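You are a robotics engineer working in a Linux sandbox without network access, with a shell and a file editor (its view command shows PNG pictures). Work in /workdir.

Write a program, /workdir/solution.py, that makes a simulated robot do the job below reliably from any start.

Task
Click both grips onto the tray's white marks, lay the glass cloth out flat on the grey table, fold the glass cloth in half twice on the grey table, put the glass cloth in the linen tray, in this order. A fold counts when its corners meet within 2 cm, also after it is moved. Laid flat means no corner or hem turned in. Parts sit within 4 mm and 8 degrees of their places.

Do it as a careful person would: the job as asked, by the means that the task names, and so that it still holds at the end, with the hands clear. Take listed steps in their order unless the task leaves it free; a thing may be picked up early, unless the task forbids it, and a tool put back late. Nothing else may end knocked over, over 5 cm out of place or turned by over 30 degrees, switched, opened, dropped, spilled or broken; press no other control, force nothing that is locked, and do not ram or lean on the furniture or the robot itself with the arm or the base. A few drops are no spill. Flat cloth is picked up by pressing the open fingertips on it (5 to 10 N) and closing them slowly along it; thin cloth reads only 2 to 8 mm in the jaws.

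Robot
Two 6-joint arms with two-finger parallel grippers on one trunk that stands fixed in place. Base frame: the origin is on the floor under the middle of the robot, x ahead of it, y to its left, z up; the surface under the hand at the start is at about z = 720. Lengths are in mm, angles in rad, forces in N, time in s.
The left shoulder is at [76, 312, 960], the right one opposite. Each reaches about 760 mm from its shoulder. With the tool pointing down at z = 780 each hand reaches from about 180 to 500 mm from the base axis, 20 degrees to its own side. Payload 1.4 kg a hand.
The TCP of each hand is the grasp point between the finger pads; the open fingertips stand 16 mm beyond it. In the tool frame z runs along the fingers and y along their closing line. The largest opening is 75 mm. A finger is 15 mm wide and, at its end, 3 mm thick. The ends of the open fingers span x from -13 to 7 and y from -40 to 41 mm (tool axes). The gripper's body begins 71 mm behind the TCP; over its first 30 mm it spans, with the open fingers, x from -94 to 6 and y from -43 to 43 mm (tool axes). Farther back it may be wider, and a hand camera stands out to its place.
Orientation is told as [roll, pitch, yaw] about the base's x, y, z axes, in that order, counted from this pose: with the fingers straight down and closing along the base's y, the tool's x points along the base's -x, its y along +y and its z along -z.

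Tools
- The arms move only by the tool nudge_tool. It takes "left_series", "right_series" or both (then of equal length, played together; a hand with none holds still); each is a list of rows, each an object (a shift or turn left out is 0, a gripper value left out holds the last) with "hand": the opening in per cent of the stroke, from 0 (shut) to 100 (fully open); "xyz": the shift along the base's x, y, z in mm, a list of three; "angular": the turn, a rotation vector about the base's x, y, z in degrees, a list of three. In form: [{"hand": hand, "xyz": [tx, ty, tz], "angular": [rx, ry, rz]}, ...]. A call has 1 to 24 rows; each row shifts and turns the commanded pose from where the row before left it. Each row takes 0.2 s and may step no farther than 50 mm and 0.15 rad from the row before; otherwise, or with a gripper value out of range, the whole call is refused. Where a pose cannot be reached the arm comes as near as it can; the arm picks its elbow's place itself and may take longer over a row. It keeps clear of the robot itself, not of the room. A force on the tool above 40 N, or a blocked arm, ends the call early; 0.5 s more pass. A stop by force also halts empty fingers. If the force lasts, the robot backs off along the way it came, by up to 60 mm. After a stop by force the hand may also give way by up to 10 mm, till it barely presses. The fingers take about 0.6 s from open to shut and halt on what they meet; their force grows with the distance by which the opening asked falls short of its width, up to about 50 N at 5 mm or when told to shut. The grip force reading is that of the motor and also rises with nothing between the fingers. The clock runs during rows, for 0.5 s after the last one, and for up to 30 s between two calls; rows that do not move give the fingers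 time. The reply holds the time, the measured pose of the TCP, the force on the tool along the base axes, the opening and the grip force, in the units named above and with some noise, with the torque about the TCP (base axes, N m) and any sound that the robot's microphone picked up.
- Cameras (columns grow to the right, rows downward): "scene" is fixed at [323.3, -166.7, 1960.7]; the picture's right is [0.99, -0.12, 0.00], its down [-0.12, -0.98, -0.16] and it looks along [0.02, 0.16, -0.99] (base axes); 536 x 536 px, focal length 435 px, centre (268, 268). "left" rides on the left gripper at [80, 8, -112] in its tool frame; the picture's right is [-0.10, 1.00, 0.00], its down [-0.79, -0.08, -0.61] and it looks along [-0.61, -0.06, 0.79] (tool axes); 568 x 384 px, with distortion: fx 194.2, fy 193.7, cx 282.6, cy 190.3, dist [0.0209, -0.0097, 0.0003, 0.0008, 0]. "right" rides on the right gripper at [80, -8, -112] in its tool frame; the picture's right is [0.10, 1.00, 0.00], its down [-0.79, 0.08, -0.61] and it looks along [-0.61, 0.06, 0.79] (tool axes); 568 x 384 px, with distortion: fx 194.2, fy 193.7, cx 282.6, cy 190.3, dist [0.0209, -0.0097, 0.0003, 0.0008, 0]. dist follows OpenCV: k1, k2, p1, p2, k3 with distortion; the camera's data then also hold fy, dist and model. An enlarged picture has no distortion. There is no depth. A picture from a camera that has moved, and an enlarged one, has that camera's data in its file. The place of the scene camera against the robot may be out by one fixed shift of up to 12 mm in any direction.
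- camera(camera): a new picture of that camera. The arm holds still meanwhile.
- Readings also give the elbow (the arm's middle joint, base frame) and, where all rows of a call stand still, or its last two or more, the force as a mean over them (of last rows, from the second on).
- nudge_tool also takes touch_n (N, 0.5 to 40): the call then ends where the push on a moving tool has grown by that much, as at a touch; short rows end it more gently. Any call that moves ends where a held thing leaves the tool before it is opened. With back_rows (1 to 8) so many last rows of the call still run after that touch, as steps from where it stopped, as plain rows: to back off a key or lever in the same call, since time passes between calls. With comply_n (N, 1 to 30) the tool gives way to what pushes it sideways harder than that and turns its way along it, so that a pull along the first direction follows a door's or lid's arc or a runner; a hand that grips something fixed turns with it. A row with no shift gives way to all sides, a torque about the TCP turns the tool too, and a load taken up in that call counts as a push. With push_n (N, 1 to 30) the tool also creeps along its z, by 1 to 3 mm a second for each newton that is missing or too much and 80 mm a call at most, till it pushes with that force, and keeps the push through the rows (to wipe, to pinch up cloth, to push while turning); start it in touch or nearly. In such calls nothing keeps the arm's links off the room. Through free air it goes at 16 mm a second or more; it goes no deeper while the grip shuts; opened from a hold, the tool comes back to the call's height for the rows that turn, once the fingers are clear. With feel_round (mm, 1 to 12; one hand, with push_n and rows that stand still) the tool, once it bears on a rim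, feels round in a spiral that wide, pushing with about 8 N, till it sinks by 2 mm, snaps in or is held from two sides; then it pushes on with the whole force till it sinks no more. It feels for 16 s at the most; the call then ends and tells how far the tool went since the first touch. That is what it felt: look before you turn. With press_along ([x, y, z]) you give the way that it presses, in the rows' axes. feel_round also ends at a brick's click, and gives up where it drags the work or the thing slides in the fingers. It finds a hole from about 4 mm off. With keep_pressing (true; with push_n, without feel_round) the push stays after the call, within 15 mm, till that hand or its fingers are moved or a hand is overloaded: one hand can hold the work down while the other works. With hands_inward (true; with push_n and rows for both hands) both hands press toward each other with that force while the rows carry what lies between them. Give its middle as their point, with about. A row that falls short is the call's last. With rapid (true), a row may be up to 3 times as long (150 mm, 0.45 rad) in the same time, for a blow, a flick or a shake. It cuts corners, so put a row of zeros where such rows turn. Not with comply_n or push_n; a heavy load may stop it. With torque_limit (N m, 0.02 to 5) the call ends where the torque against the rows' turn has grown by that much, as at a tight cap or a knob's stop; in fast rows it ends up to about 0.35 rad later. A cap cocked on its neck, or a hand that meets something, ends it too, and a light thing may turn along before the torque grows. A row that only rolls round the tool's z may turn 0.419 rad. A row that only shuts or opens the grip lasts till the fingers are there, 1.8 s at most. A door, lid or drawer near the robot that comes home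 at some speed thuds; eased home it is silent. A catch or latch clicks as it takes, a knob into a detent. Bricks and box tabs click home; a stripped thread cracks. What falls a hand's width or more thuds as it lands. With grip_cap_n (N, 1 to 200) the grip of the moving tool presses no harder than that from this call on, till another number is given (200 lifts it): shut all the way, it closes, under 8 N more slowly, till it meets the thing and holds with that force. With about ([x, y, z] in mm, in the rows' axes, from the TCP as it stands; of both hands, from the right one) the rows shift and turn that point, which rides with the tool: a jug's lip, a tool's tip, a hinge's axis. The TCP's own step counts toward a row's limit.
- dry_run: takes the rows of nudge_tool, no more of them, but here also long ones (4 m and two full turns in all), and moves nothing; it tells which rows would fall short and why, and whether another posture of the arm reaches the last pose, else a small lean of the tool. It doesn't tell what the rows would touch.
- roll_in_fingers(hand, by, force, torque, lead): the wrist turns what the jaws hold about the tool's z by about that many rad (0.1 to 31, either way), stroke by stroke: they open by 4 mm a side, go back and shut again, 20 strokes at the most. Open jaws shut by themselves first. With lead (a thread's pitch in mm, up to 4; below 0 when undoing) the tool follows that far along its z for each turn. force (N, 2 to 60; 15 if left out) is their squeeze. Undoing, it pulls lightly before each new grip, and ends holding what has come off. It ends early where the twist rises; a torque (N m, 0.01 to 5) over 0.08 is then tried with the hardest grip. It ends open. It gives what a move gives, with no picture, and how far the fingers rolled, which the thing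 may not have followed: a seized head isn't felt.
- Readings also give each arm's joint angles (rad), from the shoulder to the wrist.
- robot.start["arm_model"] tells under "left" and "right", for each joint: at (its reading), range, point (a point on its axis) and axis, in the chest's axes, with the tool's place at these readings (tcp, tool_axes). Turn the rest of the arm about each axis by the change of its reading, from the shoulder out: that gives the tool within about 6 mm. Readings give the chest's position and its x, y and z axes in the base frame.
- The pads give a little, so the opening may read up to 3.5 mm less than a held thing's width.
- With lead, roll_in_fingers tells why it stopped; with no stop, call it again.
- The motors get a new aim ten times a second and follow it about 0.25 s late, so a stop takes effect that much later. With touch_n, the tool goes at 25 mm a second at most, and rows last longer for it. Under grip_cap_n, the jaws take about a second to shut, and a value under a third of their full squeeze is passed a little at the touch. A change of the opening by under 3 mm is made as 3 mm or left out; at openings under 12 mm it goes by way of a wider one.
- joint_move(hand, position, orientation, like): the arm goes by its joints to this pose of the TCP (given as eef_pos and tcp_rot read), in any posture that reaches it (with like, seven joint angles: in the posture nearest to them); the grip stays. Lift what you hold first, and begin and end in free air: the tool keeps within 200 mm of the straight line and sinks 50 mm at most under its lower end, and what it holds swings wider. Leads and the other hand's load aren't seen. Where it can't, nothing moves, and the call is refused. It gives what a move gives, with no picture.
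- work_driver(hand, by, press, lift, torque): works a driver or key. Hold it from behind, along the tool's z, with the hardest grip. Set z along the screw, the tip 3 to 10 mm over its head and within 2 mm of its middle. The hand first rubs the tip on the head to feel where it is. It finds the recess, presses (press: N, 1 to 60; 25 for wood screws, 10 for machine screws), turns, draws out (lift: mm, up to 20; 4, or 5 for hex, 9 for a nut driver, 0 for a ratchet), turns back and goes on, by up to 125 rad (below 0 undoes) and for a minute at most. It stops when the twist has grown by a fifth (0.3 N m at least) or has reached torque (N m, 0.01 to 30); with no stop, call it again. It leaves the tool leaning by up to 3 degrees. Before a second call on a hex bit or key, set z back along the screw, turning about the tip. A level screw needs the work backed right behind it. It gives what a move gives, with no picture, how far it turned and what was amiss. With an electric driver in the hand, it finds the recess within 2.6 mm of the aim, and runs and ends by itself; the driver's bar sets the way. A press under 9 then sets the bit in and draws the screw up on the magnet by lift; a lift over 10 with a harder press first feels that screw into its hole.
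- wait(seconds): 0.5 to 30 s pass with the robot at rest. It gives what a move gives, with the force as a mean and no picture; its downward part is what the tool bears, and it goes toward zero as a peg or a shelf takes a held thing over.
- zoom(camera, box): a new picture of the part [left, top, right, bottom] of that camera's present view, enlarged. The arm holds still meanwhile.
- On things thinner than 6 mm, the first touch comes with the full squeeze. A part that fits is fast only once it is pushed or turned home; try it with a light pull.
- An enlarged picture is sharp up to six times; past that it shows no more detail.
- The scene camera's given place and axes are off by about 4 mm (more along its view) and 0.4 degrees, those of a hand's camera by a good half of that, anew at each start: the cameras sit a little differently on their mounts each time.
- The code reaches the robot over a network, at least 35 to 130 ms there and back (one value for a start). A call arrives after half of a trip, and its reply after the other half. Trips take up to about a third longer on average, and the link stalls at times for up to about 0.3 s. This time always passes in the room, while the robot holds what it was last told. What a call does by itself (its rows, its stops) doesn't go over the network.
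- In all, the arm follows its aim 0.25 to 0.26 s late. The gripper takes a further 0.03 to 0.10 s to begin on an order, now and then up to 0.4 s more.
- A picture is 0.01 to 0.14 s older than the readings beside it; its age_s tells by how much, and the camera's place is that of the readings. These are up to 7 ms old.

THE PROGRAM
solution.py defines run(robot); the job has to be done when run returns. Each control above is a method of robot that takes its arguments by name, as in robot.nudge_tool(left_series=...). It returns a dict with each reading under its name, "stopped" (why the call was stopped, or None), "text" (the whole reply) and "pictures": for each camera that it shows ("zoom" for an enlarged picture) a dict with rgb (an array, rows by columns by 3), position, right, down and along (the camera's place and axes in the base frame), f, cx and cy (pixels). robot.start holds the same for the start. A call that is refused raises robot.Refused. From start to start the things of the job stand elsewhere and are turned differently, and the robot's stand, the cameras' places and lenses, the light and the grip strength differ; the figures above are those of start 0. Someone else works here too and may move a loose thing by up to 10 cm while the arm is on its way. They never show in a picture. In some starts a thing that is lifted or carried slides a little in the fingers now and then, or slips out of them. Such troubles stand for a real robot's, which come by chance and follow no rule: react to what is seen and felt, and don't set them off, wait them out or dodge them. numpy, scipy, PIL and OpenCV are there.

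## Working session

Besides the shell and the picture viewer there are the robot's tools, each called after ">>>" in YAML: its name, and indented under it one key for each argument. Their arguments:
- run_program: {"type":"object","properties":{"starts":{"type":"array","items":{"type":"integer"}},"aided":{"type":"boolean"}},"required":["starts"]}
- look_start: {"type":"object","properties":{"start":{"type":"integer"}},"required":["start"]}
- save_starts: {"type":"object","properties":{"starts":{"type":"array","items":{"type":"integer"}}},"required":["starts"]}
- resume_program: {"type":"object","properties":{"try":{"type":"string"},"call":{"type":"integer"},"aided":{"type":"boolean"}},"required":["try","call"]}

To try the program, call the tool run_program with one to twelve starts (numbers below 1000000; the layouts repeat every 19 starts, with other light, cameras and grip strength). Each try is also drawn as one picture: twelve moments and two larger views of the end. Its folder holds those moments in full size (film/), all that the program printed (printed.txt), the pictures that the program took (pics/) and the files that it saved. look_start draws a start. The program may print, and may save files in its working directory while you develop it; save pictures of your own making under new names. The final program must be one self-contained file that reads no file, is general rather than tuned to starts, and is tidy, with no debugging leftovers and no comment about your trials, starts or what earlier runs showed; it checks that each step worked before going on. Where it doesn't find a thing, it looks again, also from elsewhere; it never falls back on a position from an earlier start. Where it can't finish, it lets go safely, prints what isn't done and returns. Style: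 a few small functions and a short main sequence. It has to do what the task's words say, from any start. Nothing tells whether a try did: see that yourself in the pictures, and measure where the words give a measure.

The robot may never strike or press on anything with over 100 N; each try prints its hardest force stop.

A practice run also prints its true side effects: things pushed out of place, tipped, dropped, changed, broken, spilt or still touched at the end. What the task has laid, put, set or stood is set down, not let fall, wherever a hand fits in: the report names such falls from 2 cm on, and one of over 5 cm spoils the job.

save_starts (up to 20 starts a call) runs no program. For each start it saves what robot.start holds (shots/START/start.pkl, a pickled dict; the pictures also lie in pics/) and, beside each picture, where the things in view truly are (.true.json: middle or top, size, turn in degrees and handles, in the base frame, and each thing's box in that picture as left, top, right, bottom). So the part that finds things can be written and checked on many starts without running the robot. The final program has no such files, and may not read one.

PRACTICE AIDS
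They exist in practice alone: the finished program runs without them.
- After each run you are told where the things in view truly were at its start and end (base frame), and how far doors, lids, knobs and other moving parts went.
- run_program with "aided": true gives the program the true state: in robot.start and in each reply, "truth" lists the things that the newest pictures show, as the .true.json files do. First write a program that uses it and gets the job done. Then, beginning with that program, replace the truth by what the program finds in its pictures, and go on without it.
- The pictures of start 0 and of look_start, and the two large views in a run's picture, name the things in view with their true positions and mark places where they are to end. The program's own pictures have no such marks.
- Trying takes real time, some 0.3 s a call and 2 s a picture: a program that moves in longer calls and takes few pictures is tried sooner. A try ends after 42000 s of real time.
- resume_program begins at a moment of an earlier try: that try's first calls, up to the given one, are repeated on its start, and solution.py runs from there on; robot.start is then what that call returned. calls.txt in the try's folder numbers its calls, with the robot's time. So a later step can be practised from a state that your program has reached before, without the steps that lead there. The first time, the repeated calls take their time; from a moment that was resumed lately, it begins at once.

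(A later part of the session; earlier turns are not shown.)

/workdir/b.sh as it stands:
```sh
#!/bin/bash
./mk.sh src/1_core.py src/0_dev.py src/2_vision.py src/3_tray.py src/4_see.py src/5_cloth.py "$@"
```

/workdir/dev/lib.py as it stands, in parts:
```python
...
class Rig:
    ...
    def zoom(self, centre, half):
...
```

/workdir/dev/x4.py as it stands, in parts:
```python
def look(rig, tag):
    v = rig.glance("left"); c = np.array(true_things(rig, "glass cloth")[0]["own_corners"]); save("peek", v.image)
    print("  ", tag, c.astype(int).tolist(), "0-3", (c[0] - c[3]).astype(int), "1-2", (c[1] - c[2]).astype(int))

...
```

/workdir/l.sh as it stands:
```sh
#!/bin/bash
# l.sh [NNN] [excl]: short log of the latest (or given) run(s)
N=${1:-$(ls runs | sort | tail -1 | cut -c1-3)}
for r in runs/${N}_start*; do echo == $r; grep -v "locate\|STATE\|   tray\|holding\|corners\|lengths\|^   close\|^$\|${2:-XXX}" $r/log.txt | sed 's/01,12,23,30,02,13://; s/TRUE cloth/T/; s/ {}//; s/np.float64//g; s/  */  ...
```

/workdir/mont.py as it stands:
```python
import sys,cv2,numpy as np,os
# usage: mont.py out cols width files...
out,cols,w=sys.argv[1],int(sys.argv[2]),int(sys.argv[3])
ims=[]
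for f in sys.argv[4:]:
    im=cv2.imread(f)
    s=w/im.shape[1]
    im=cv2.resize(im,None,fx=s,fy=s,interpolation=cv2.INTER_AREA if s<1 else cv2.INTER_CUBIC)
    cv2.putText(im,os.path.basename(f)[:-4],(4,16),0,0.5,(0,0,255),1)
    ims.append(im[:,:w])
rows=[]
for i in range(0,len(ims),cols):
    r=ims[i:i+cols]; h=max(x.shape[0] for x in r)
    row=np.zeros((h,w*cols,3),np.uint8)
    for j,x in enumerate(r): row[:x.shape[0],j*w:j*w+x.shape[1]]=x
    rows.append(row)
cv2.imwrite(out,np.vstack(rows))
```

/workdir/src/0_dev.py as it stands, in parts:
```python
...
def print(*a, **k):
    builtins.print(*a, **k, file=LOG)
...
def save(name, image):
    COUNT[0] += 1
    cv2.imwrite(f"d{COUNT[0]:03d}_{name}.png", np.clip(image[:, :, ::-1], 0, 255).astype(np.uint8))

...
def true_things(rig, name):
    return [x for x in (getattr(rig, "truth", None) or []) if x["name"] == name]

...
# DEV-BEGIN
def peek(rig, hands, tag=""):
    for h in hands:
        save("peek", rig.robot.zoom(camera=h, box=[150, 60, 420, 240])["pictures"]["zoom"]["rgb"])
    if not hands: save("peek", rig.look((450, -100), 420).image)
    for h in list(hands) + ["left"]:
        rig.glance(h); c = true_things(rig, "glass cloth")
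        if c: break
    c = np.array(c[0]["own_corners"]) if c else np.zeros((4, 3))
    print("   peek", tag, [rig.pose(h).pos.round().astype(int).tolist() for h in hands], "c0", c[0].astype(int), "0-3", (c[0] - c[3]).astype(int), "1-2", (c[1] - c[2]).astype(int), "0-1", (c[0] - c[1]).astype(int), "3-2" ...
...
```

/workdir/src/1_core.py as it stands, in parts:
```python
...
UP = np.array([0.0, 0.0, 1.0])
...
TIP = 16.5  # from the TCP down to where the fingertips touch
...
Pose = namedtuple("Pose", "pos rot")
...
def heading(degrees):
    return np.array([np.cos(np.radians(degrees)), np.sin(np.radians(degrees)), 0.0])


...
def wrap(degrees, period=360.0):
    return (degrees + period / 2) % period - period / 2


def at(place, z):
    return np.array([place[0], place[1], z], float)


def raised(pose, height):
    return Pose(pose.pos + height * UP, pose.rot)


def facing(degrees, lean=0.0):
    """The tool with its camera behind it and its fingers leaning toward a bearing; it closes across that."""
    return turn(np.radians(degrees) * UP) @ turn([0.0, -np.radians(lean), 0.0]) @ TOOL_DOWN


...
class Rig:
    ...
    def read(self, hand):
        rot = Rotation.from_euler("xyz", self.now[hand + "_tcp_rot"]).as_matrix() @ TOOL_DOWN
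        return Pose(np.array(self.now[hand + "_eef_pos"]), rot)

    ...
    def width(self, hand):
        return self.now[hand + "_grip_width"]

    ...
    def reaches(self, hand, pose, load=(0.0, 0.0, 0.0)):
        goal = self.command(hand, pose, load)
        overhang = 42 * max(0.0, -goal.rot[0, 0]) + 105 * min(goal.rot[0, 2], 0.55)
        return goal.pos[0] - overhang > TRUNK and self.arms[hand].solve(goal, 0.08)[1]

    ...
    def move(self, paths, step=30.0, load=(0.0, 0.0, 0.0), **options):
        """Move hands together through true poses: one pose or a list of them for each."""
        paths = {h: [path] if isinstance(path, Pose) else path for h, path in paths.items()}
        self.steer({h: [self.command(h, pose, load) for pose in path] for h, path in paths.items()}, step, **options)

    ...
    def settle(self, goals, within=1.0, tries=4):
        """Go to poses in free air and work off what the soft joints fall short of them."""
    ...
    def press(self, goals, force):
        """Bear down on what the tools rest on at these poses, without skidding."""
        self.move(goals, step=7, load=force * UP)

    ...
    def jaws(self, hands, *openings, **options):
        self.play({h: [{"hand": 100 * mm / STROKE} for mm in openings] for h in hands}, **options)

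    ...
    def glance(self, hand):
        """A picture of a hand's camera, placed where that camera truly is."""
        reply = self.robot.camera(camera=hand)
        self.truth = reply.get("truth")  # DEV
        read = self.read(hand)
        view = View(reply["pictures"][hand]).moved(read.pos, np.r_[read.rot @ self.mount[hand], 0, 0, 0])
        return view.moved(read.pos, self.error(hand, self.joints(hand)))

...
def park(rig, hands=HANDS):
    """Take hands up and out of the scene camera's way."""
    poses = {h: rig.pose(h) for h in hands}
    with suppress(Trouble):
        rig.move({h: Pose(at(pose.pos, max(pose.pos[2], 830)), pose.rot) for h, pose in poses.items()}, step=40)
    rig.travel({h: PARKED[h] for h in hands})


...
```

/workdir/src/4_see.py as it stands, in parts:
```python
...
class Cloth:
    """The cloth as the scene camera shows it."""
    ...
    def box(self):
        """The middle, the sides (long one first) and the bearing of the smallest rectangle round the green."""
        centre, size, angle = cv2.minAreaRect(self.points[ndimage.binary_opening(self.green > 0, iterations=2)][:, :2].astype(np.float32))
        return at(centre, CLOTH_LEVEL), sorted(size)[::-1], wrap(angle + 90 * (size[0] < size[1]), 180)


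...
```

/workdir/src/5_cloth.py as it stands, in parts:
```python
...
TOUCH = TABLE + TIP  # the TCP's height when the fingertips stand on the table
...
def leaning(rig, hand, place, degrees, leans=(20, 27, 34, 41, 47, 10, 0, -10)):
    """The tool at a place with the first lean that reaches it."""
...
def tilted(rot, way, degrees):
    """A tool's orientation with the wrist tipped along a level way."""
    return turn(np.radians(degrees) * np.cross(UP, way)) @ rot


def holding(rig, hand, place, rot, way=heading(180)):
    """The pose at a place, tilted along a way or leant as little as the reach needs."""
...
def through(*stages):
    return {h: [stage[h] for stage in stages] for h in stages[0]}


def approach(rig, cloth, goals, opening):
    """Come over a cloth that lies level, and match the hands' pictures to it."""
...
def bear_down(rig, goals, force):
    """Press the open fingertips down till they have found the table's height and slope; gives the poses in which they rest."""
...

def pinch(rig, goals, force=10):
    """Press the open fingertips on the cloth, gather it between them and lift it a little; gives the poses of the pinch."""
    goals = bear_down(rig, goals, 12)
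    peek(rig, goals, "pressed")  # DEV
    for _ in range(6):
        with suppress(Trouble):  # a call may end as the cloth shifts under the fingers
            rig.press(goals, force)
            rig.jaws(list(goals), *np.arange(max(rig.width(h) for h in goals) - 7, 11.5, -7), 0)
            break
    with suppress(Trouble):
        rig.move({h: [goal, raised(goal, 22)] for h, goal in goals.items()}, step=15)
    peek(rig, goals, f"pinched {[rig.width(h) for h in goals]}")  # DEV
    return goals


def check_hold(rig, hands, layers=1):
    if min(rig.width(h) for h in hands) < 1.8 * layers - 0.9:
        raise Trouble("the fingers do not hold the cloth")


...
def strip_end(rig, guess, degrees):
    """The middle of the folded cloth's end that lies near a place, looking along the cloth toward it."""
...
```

```bash
cd /workdir && python3 - <<'EOF'
import re
s = open("src/5_cloth.py").read()
old = s[s.index("def pinch(rig"):s.index("def check_hold")]
new = '''def pinch(rig, goals, force=10, gather=32):
    """Press the open fingertips on the cloth, gather a pleat, take it with the weight off and lift it a little; gives the poses of the pinch."""
    goals = bear_down(rig, goals, 12)
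    peek(rig, goals, "pressed")  # DEV
    narrow = max(max(rig.width(h) for h in goals) - gather, 13)
    for _ in range(6):
        with suppress(Trouble):  # a call may end as the cloth shifts under the fingers
            rig.press(goals, force)
            rig.jaws(list(goals), *np.arange(max(rig.width(h) for h in goals) - 7, narrow + 3, -7), narrow)
            break
    peek(rig, goals, "gathered")  # DEV
    with suppress(Trouble):
        rig.move({h: raised(goal, 1.5) for h, goal in goals.items()}, step=8)
    for _ in range(3):
        with suppress(Trouble):
            rig.jaws(list(goals), 0)
            break
    print("      shut", [rig.pose(h).pos - goal.pos for h, goal in goals.items()])  # DEV
    with suppress(Trouble):
        rig.move({h: raised(goal, 22) for h, goal in goals.items()}, step=15)
    peek(rig, goals, f"pinched {[rig.width(h) for h in goals]}")  # DEV
    return goals


'''
open("src/5_cloth.py", "w").write(s.replace(old, new))
EOF
cat > dev/a1.py <<'EOF'

def side_look(rig, place, tag):
    save("peek", rig.look(place, 150).image)
    peek(rig, ["right"], tag)

def along_fold(rig, inset=16, opening=60, lean0=20):
    cloth = Cloth(rig)
    centre, size, line = cloth.box()
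    line = wrap(line - 90, 180)
    way, half = heading(line + 90), size[0] / 2
    start = at(centre - half * way - 6 * heading(line), TOUCH)

    def over(forward, height, lean):
        for l in range(lean, 80, 3) if lean < 0 else range(lean, -60, -3):
            pose = Pose(start + forward * way + height * UP, facing(line + 90, l))
            if rig.reaches("right", pose): break
        print("      lean", lean, l)
        return {"right": pose}

    approach(rig, cloth, over(inset, 1, lean0), opening)
    pinch(rig, over(inset, 1, lean0), gather=36)
    far = strip_end(rig, centre + half * way, line + 90)
    rig.move(through(over(40, 70, 10), over(90, 170, -10), over(110, 270, -30)), step=20)
    side_look(rig, start + 110 * way, "high")
    far = strip_end(rig, far - 90 * way, line + 90)
    start = at(far - 2 * half * way, TOUCH)
    rig.move(through(over(2 * half - 190, 200, -35), over(2 * half - 120, 125, -35), over(2 * half - 50, 55, -35)), step=15)
    side_look(rig, far, "low")
    rig.move(over(2 * half - 25, 22, -30), step=12)
    side_look(rig, far, "lower")
    rig.jaws(["right"], 14, 30, 50, 50)
    side_look(rig, far, "opened")
    rig.move(through(over(2 * half - 10, 40, -30), over(2 * half - 10, 80, -20)), step=10)
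    park(rig, ["right"])

def corner_press(rig, inside=12, opening=60, lateral=-48):
    cloth = Cloth(rig)
    centre, size, line = cloth.box()
    line = wrap(line - 90, 180)
    way = heading(line + 90)
    end = strip_end(rig, centre + size[0] / 2 * way, line + 90)
    goal = leaning(rig, "left", at(end - (inside + opening / 2) * way + lateral * heading(line), TOUCH + 4), line, (10, 0, 20))
    goals = {"left": goal}
    approach(rig, cloth, goals, opening)
    rig.settle({"left": Pose(goal.pos - 22 * way + 20 * UP, goal.rot)})
    peek(rig, ["left"], "before")
    rig.settle({"left": raised(goal, 8)})
    goals = pinch(rig, goals, force=12, gather=40)
    rig.settle({h: raised(goal, 8) for h, goal in goals.items()}, within=2, tries=2)
    rig.move({h: raised(goal, 1) for h, goal in goals.items()}, step=8)
    rig.press(goals, 5)
    openings = np.linspace(14, 50, 4)
    rig.move({"left": [Pose(goals["left"].pos + o / 2 * way, goal.rot) for o in openings]}, load=5 * UP, openings=openings)
    peek(rig, goals, "opened")
    rig.move({h: [raised(rig.pose(h), height) for height in (0, 45)] for h in goals}, step=12)
    park(rig)
EOF
./x4.py a1 "lambda rig: corner_press(rig) if rig.now['t'] > 200 else along_fold(rig)" 100_start0:5 100_start1:4
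```

```text
100_start0 resume at ['194', '227.3', 's', 'nudge_tool']
100_start1 resume at ['159', '184.9', 's', 'nudge_tool']
built
```

>>> resume_program:
  try: "100_start0"
  call: 194
  aided: true

```text
start 0: the program ran to its end; ended at 267 s after 44 calls; force stops 0; side effects: none; picture: runs/101_start0/film.png
truly, at the start (base frame, mm): linen tray middle [442.0, 261.0, 740.0], turned -90.0 degrees; tray grip middle [393.0, 281.0, 736.0], turned -90.0 degrees; tray grip middle [492.0, 241.0, 736.0], turned -90.0 degrees; glass cloth middle [489.0, -268.0, 738.0], its own corners [[434.0, -154.0, 721.0], [576.0, -178.0, 721.0], [482.0, -300.0, 743.0], [325.0, -360.0, 722.0]], 30% lying open; grey table top [597.0, -61.0, 720.0], turned -90.0 degrees; linen tray top [442.0, 261.0, 725.0], turned 0.0 degrees
truly, at the end (base frame, mm): linen tray middle [442.0, 261.0, 740.0], turned -90.0 degrees; tray grip middle [393.0, 281.0, 736.0], turned -90.0 degrees; tray grip middle [492.0, 241.0, 736.0], turned -90.0 degrees; glass cloth middle [422.0, -57.0, 724.0], its own corners [[357.0, 55.0, 739.0], [344.0, 60.0, 721.0], [360.0, 56.0, 742.0], [369.0, 56.0, 740.0]], 26% lying open; grey table top [597.0, -61.0, 720.0], turned -90.0 degrees; linen tray top [442.0, 261.0, 725.0], turned 0.0 degrees
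```

>>> resume_program:
  try: "100_start1"
  call: 159
  aided: true

```text
start 1: the program ran to its end; ended at 227 s after 50 calls; force stops 0; side effects: none; picture: runs/102_start1/film.png
truly, at the start (base frame, mm): linen tray middle [440.0, 248.0, 740.0], turned -91.0 degrees; tray grip middle [391.0, 270.0, 736.0], turned -91.0 degrees; tray grip middle [490.0, 227.0, 736.0], turned -91.0 degrees; glass cloth middle [489.0, -268.0, 738.0], its own corners [[434.0, -154.0, 721.0], [576.0, -178.0, 721.0], [482.0, -300.0, 743.0], [325.0, -360.0, 722.0]], 30% lying open; grey table top [597.0, -61.0, 720.0], turned -90.0 degrees; linen tray top [440.0, 248.0, 725.0], turned -1.0 degrees
truly, at the end (base frame, mm): linen tray middle [440.0, 248.0, 740.0], turned -91.0 degrees; tray grip middle [391.0, 270.0, 736.0], turned -91.0 degrees; tray grip middle [490.0, 227.0, 736.0], turned -91.0 degrees; glass cloth middle [443.0, -158.0, 728.0], its own corners [[355.0, -17.0, 721.0], [366.0, -14.0, 721.0], [463.0, -300.0, 729.0], [383.0, -113.0, 745.0]], 29% lying open; grey table top [597.0, -61.0, 720.0], turned -90.0 degrees; linen tray top [440.0, 248.0, 725.0], turned -1.0 degrees
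```

```bash
cd /workdir && ./l.sh 101 "end \|felt"; ./l.sh 102 "end \|felt"; python3 mont.py m.png 6 260 $(ls runs/101_start0/d*.png runs/102_start1/d*.png | grep -v loc_)
```

```text
== runs/101_start0
 T [[342, 62, 722], [350, 59, 721], [362, 47, 743], [359, 51, 740]] 0.26 744.0 [ 8.6 27.8 5.8 27.1 32.6 22.5]
 peek before [[382, -3, 760]] c0 [342 62 722] 0-3 [-17 11 -18] 1-2 [-12 12 -22] 0-1 [-8 3 1] 3-2 [-3 4 -3]
 peek pressed [[383, 18, 740]] c0 [342 63 722] 0-3 [-15 10 -13] 1-2 [-12 10 -18] 0-1 [-7 3 1] 3-2 [-4 3 -4]
 peek gathered [[384, 14, 740]] c0 [366 53 747] 0-3 [ -8 23 -12] 1-2 [ 3 18 -31] 0-1 [ 5 6 14] 3-2 [16 1 -5]
 shut [array([ 2.1, -2.6, 6.4])]
 peek pinched [4.1] [[383, 18, 760]] c0 [364 64 738] 0-3 [-10 34 -35] 1-2 [ -5 37 -60] 0-1 [10 -1 13] 3-2 [ 15 2 -12]
 peek opened [[386, 33, 741]] c0 [361 52 741] 0-3 [-11 7 -10] 1-2 [-15 16 -37] 0-1 [17 -4 20] 3-2 [13 5 -7]
 T [[357, 55, 739], [344, 60, 721], [360, 56, 742], [369, 56, 740]] 0.26 748.0 [22.8 26.7 9.2 12.1 4.4 31.7]
 box (array([423.9, -60.1, 722. ]), [247.57247924804688, 162.8516387939453], 88.68611145019531)
== runs/102_start1
 T [[354, 62, 721], [364, 59, 721], [374, -436, 721], [365, -435, 722]] 0.51 737.0 [ 10.4 495.1 9.1 497.1 498.4 494. ]
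 lean 20 20
 lean 20 20
 peek pressed [[439, -409, 737]] c0 [354 62 721] 0-3 [-10 496 -1] 1-2 [-10 495 0] 0-1 [-10 3 0] 3-2 [-10 2 1]
 peek gathered [[441, -409, 738]] c0 [352 59 721] 0-3 [-34 495 -2] 1-2 [-17 492 0] 0-1 [-10 3 0] 3-2 [7 0 2]
 shut [array([2.7, 0.9, 1.9])]
 peek pinched [2.0] [[441, -407, 744]] c0 [352 59 721] 0-3 [-36 493 -2] 1-2 [-15 491 0] 0-1 [-10 3 0] 3-2 [11 1 2]
 lean 10 10
 lean -10 -10
 lean -30 -21
 peek high [[432, -348, 992]] c0 [354 -24 721] 0-3 [ -83 389 -231] 1-2 [-108 403 -49] 0-1 [-11 -2 0] 3-2 [-36 12 182]
 lean -35 -26
 lean -35 -29
 lean -35 -23
 peek low [[434, -93, 781]] c0 [354 -24 721] 0-3 [-64 132 -25] 1-2 [-100 296 0] 0-1 [-11 -2 0] 3-2 [-47 162 25]
 lean -30 -21
 peek lower [[433, -70, 752]] c0 [355 -17 721] 0-3 [-64 114 -18] 1-2 [-96 284 -11] 0-1 [-11 -3 0] 3-2 [-43 167 7]
 peek opened [[433, -68, 746]] c0 [355 -17 721] 0-3 [-44 100 -32] 1-2 [-97 286 -9] 0-1 [-11 -3 0] 3-2 [-64 183 23]
 lean -30 -15
 lean -20 -14
 T [[355, -17, 721], [366, -14, 721], [463, -300, 729], [383, -113, 745]] 0.29 762.0 [ 11.4 302.1 204. 102.8 303. 103.3]
 box (array([ 426.2, -159.2, 722. ]), [307.2015380859375, 196.68336486816406], -86.09318351745605)
```

View /workdir/m.png

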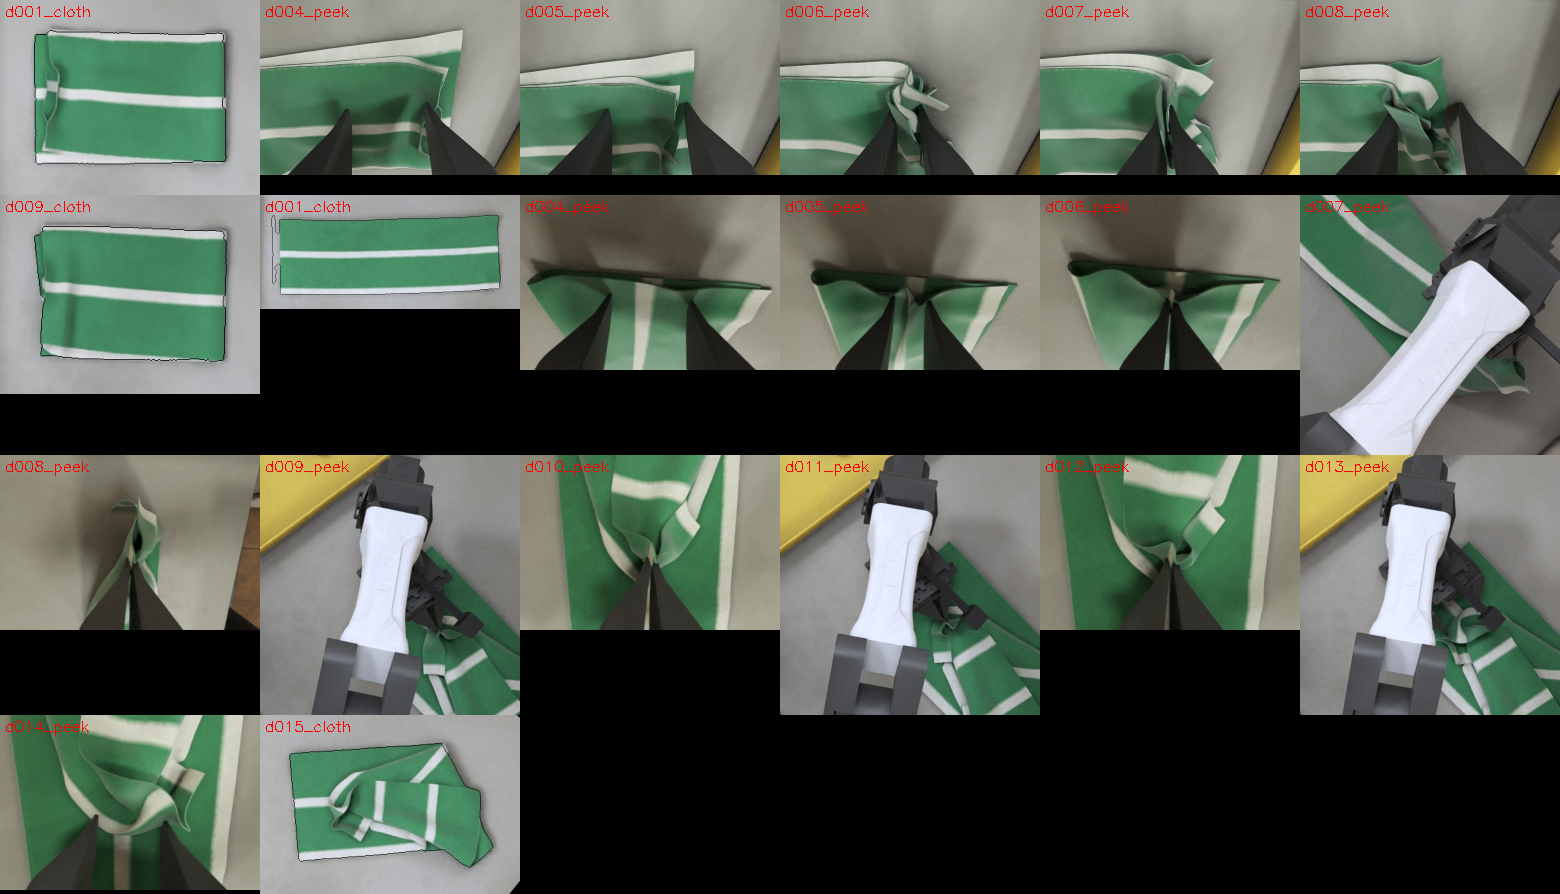

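```bash
cd /workdir
python3 - <<'EOF'
s = open("src/0_dev.py").read()
s = s.replace('box=[150, 60, 420, 240]', 'box=BOX').replace("def peek(", "BOX = [150, 60, 420, 240]\ndef peek(")
open("src/0_dev.py", "w").write(s)
EOF
cat > dev/a2.py <<'EOF'
BOX[:] = [140, 0, 430, 230]
def old_pinch(rig, goals, force=10):
    goals = bear_down(rig, goals, 12)
    for _ in range(6):
        with suppress(Trouble):
            rig.press(goals, force)
            rig.jaws(list(goals), *np.arange(max(rig.width(h) for h in goals) - 7, 11.5, -7), 0)
            break
    with suppress(Trouble):
        rig.move({h: [goal, raised(goal, 22)] for h, goal in goals.items()}, step=15)
    return goals

def ear(rig, tag):
    save("peek", rig.robot.zoom(camera="right", box=BOX)["pictures"]["zoom"]["rgb"])
    rig.glance("right"); c = true_things(rig, "glass cloth")
    c = np.array(c[0]["own_corners"]); p = rig.pose("right").pos - TIP * UP
    print("   ear", tag, "w", rig.width("right"), "tip", p.astype(int), "c3", (c[3] - p).astype(int), "c2", (c[2] - p).astype(int), "c0", c[0].astype(int))

def watch(rig):
    cloth = Cloth(rig)
    centre, size, line = cloth.box()
    line = wrap(line - 90, 180)
    way, half = heading(line + 90), size[0] / 2
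    start = at(centre - half * way, TOUCH)
    def over(forward, height, tilt=0.0):
        return {"right": holding(rig, "right", start + forward * way + height * UP, tilted(facing(line, 15), -way, tilt), -way)}
    approach(rig, cloth, over(19, 1, 2.4), 52)
    old_pinch(rig, over(19, 1, 2.4))
    ear(rig, "pinched")
    far = strip_end(rig, centre + half * way, line + 90)
    for f, h in ((70, 70), (160, 140), (half, 175)):
        rig.move(over(f, h), step=20); ear(rig, f"{f:.0f},{h}")
    start = at(far - 2 * half * way, TOUCH)
    for f, h in ((2 * half - 150, 125), (2 * half - 56, 60), (2 * half - 50, 18)):
        rig.move(over(f, h), step=15); ear(rig, f"{f - 2 * half:.0f},{h}")
    forward = 2 * half - 56
    rig.jaws(["right"], 14, 30, 30)
    ear(rig, "opened")
    rig.move(through(over(forward + 41, 16), over(forward + 47, 35), over(forward + 47, 70)), step=10)
    park(rig, ["right"])
EOF
./x4.py a2 "watch" 100_start0:4 100_start1:4 100_start8:5
```

```text
100_start0 resume at ['157', '184.4', 's', 'nudge_tool']
100_start1 resume at ['159', '184.9', 's', 'nudge_tool']
100_start8 resume at ['199', '228.4', 's', 'nudge_tool']
built
```

>>> resume_program:
  try: "100_start0"
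  call: 157
  aided: true

```text
start 0: the program ran to its end; ended at 226 s after 47 calls; force stops 0; side effects: none; picture: runs/103_start0/film.png
truly, at the start (base frame, mm): linen tray middle [442.0, 261.0, 740.0], turned -90.0 degrees; tray grip middle [393.0, 281.0, 736.0], turned -90.0 degrees; tray grip middle [492.0, 241.0, 736.0], turned -90.0 degrees; glass cloth middle [489.0, -268.0, 738.0], its own corners [[434.0, -154.0, 721.0], [576.0, -178.0, 721.0], [482.0, -300.0, 743.0], [325.0, -360.0, 722.0]], 30% lying open; grey table top [597.0, -61.0, 720.0], turned -90.0 degrees; linen tray top [442.0, 261.0, 725.0], turned 0.0 degrees
truly, at the end (base frame, mm): linen tray middle [442.0, 261.0, 740.0], turned -90.0 degrees; tray grip middle [393.0, 281.0, 736.0], turned -90.0 degrees; tray grip middle [492.0, 241.0, 736.0], turned -90.0 degrees; glass cloth middle [424.0, -60.0, 724.0], its own corners [[342.0, 63.0, 722.0], [350.0, 59.0, 721.0], [357.0, 51.0, 744.0], [351.0, 53.0, 743.0]], 25% lying open; grey table top [597.0, -61.0, 720.0], turned -90.0 degrees; linen tray top [442.0, 261.0, 725.0], turned 0.0 degrees
```

>>> resume_program:
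  try: "100_start1"
  call: 159
  aided: true

```text
start 1: the program ran to its end; ended at 228 s after 47 calls; force stops 0; side effects: none; picture: runs/104_start1/film.png
truly, at the start (base frame, mm): linen tray middle [440.0, 248.0, 740.0], turned -91.0 degrees; tray grip middle [391.0, 270.0, 736.0], turned -91.0 degrees; tray grip middle [490.0, 227.0, 736.0], turned -91.0 degrees; glass cloth middle [489.0, -268.0, 738.0], its own corners [[434.0, -154.0, 721.0], [576.0, -178.0, 721.0], [482.0, -300.0, 743.0], [325.0, -360.0, 722.0]], 30% lying open; grey table top [597.0, -61.0, 720.0], turned -90.0 degrees; linen tray top [440.0, 248.0, 725.0], turned -1.0 degrees
truly, at the end (base frame, mm): linen tray middle [440.0, 248.0, 740.0], turned -91.0 degrees; tray grip middle [391.0, 270.0, 736.0], turned -91.0 degrees; tray grip middle [490.0, 227.0, 736.0], turned -91.0 degrees; glass cloth middle [437.0, -67.0, 724.0], its own corners [[353.0, 52.0, 721.0], [363.0, 50.0, 721.0], [368.0, 48.0, 730.0], [356.0, 52.0, 724.0]], 26% lying open; grey table top [597.0, -61.0, 720.0], turned -90.0 degrees; linen tray top [440.0, 248.0, 725.0], turned -1.0 degrees
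```

```bash
cd /workdir && ./l.sh 103 "end \|felt"; ./l.sh 104 "end \|felt"; python3 mont.py m.png 5 300 $(ls runs/103_start0/d*.png runs/104_start1/d*.png | grep -v loc_)
```

```text
== runs/103_start0
 T [[342, 78, 722], [350, 74, 721], [351, -421, 721], [347, -410, 721]] 0.51 735.0 [ 9. 495. 11.7 488. 499.1 484. ]
 note: 199.8 ['stopped in row 4 (right hand): the held thing left the tool; the commanded pose is now the measured one']
 ear pinched w 3.9 tip [ 426 -399 735] c3 [-77 -21 -13] c2 [-67 -27 -14] c0 [342 63 722]
 ear 70,70 w 3.9 tip [ 426 -349 782] c3 [-62 -41 -7] c2 [-48 -42 -13] c0 [342 63 722]
 ear 160,140 w 3.9 tip [ 426 -260 852] c3 [-67 -36 -7] c2 [-53 -39 -13] c0 [342 63 722]
 ear 248,175 w 3.9 tip [ 427 -172 891] c3 [-68 -34 -6] c2 [-55 -38 -12] c0 [342 63 722]
 ear -150,125 w 3.9 tip [427 -89 840] c3 [-69 -34 -6] c2 [-55 -37 -12] c0 [342 63 722]
 ear -56,60 w 3.9 tip [428 6 775] c3 [-69 -35 -4] c2 [-57 -37 -14] c0 [342 63 722]
 ear -50,18 w 3.9 tip [432 15 739] c3 [-75 -29 1] c2 [-65 -30 -12] c0 [342 63 722]
 ear opened w 29.9 tip [430 13 736] c3 [-77 32 11] c2 [-70 0 16] c0 [342 63 722]
 T [[342, 63, 722], [350, 59, 721], [357, 51, 744], [351, 53, 743]] 0.25 744.0 [ 9. 25.3 6.4 24.9 29.2 22.8]
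 box (array([425.9, -64.5, 722. ]), [255.94671630859375, 159.11962890625], 87.33136749267578)
== runs/104_start1
 T [[354, 62, 721], [364, 59, 721], [374, -436, 721], [365, -435, 722]] 0.51 737.0 [ 10.4 495.1 9.1 497.1 498.4 494. ]
 ear pinched w 4.3 tip [ 439 -405 739] c3 [-64 -35 -18] c2 [-54 -35 -18] c0 [353 52 721]
 ear 70,70 w 4.3 tip [ 439 -359 786] c3 [-32 -51 -26] c2 [-22 -49 -24] c0 [353 52 721]
 ear 160,140 w 4.3 tip [ 437 -268 854] c3 [-38 -52 -22] c2 [-26 -49 -22] c0 [353 52 721]
 ear 248,175 w 4.3 tip [ 434 -179 892] c3 [-45 -50 -19] c2 [-32 -48 -19] c0 [353 52 721]
 ear -150,125 w 4.3 tip [432 -92 843] c3 [-44 -49 -21] c2 [-31 -47 -21] c0 [353 52 721]
 ear -56,60 w 4.3 tip [433 1 779] c3 [-61 -44 -9] c2 [-47 -42 -17] c0 [353 52 721]
 ear -50,18 w 4.3 tip [433 9 740] c3 [-66 -39 -4] c2 [-53 -40 -13] c0 [353 52 721]
 ear opened w 30.4 tip [433 8 739] c3 [-78 1 13] c2 [-64 -21 -9] c0 [353 53 721]
 T [[353, 52, 721], [363, 50, 721], [368, 48, 730], [356, 52, 724]] 0.26 747.0 [10.2 10.5 14. 4.2 17.9 7.9]
 box (array([429.8, -66.9, 722. ]), [254.5333709716797, 158.17283630371094], 89.02484893798828)
```

View /workdir/m.png

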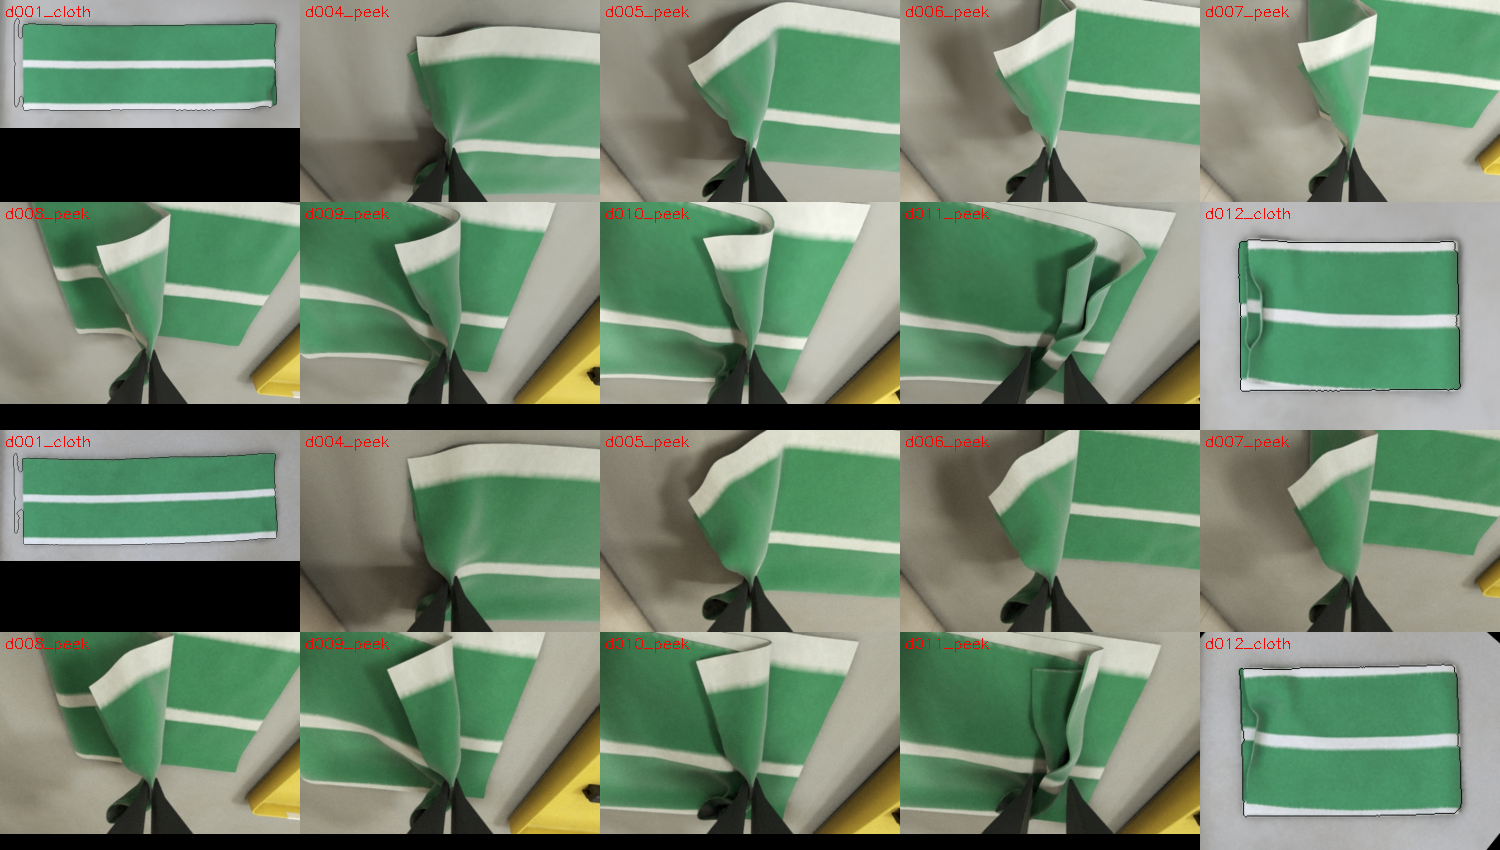

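```bash
cd /workdir; cat > dev/a3.py <<'EOF'
BOX[:] = [140, 20, 430, 250]
def iron(rig, lateral, pin=60, opening=50, gather=0, hand="right"):
    cloth = Cloth(rig)
    centre, size, line = cloth.box()
    line = wrap(line - 90, 180)
    way = heading(line + 90)
    end = strip_end(rig, centre + size[0] / 2 * way, line + 90)
    base = leaning(rig, hand, at(end - pin * way + lateral * heading(line), TOUCH + 4), line, (15, 20, 27, 10))
    at_ = lambda o, h=0: {hand: Pose(base.pos + o / 2 * way + h * UP, base.rot)}
    approach(rig, cloth, at_(14), 14)
    bear_down(rig, at_(14), 6)
    peek(rig, [hand], "down")
    openings = np.linspace(20, opening, 5)
    rig.move(through(*(at_(o) for o in openings)), load=6 * UP, openings=openings)
    peek(rig, [hand], "ironed")
    if gather:
        rig.press(at_(opening), 9)
        rig.move(at_(opening - gather), load=9 * UP, openings=[opening - gather])
        peek(rig, [hand], "gathered")
    rig.move({hand: [raised(rig.pose(hand), height) for height in (0, 45)]}, step=12)
    peek(rig, [hand], "up")
    park(rig, [hand])

def tests(rig):
    iron(rig, 0)
    iron(rig, -58)
    iron(rig, -58, gather=12)
EOF
./x4.py a3 tests 103_start0:1
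```

```text
103_start0 resume at ['202', '226.1', 's', 'nudge_tool']
built
```

>>> resume_program:
  try: "103_start0"
  call: 202
  aided: true

```text
start 0: the program ran to its end; ended at 292 s after 79 calls; force stops 0; side effects: none; picture: runs/105_start0/film.png
truly, at the start (base frame, mm): linen tray middle [442.0, 261.0, 740.0], turned -90.0 degrees; tray grip middle [393.0, 281.0, 736.0], turned -90.0 degrees; tray grip middle [492.0, 241.0, 736.0], turned -90.0 degrees; glass cloth middle [489.0, -268.0, 738.0], its own corners [[434.0, -154.0, 721.0], [576.0, -178.0, 721.0], [482.0, -300.0, 743.0], [325.0, -360.0, 722.0]], 30% lying open; grey table top [597.0, -61.0, 720.0], turned -90.0 degrees; linen tray top [442.0, 261.0, 725.0], turned 0.0 degrees
truly, at the end (base frame, mm): linen tray middle [442.0, 261.0, 740.0], turned -90.0 degrees; tray grip middle [393.0, 281.0, 736.0], turned -90.0 degrees; tray grip middle [492.0, 241.0, 736.0], turned -90.0 degrees; glass cloth middle [420.0, -6.0, 723.0], its own corners [[356.0, 128.0, 722.0], [362.0, 123.0, 721.0], [368.0, 115.0, 742.0], [363.0, 119.0, 740.0]], 27% lying open; grey table top [597.0, -61.0, 720.0], turned -90.0 degrees; linen tray top [442.0, 261.0, 725.0], turned 0.0 degrees
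```

```bash
cd /workdir && ./l.sh 105 "end \|felt"; python3 mont.py m.png 5 300 $(ls runs/105_start0/d*.png | grep -v loc_)
```

```text
== runs/105_start0
 T [[342, 63, 722], [350, 59, 721], [357, 51, 744], [351, 53, 743]] 0.25 744.0 [ 9. 25.3 6.4 24.9 29.2 22.8]
 peek down [[428, 4, 740]] c0 [341 62 722] 0-3 [-10 10 -21] 1-2 [ -7 9 -23] 0-1 [-8 3 1] 3-2 [-5 2 -1]
 peek ironed [[428, 12, 741]] c0 [342 86 722] 0-3 [-10 10 -21] 1-2 [ -7 8 -23] 0-1 [-8 4 1] 3-2 [-5 2 -1]
 peek up [[427, 11, 783]] c0 [342 86 722] 0-3 [-10 10 -21] 1-2 [ -7 8 -23] 0-1 [-8 4 1] 3-2 [-5 2 -1]
 T [[342, 86, 722], [350, 82, 721], [357, 74, 744], [352, 76, 743]] 0.26 744.0 [ 9. 25.3 5.5 25.3 29.2 22.9]
 peek down [[372, 30, 740]] c0 [342 86 722] 0-3 [-10 9 -19] 1-2 [ -6 10 -22] 0-1 [-8 4 1] 3-2 [-4 5 -2]
 peek ironed [[372, 36, 742]] c0 [349 109 723] 0-3 [ -8 9 -16] 1-2 [ -6 8 -20] 0-1 [-6 5 2] 3-2 [-4 4 -2]
 peek up [[373, 33, 782]] c0 [349 108 722] 0-3 [ -7 9 -18] 1-2 [ -6 8 -20] 0-1 [-6 4 1] 3-2 [-5 3 -1]
 T [[349, 108, 722], [355, 104, 721], [361, 96, 741], [356, 99, 740]] 0.26 741.0 [ 7.3 22.4 5.9 21.3 25.5 19.7]
 peek down [[374, 49, 740]] c0 [349 108 722] 0-3 [ -7 9 -17] 1-2 [ -6 9 -20] 0-1 [-6 4 1] 3-2 [-5 4 -2]
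 peek ironed [[375, 55, 741]] c0 [356 129 723] 0-3 [ -7 9 -16] 1-2 [ -6 10 -20] 0-1 [-6 4 2] 3-2 [-5 5 -2]
 peek gathered [[375, 58, 740]] c0 [356 128 723] 0-3 [ -7 10 -17] 1-2 [ -5 10 -20] 0-1 [-6 5 2] 3-2 [-4 5 -1]
 peek up [[376, 56, 780]] c0 [356 128 722] 0-3 [ -7 9 -18] 1-2 [ -6 8 -21] 0-1 [-6 5 1] 3-2 [-5 4 -2]
 T [[356, 128, 722], [362, 123, 721], [368, 115, 742], [363, 119, 740]] 0.27 742.0 [ 7.9 23.3 6.7 21.3 26.7 19.4]
 box (array([421.1, -11.6, 722. ]), [255.5524139404297, 159.41188049316406], 79.27371215820312)
```

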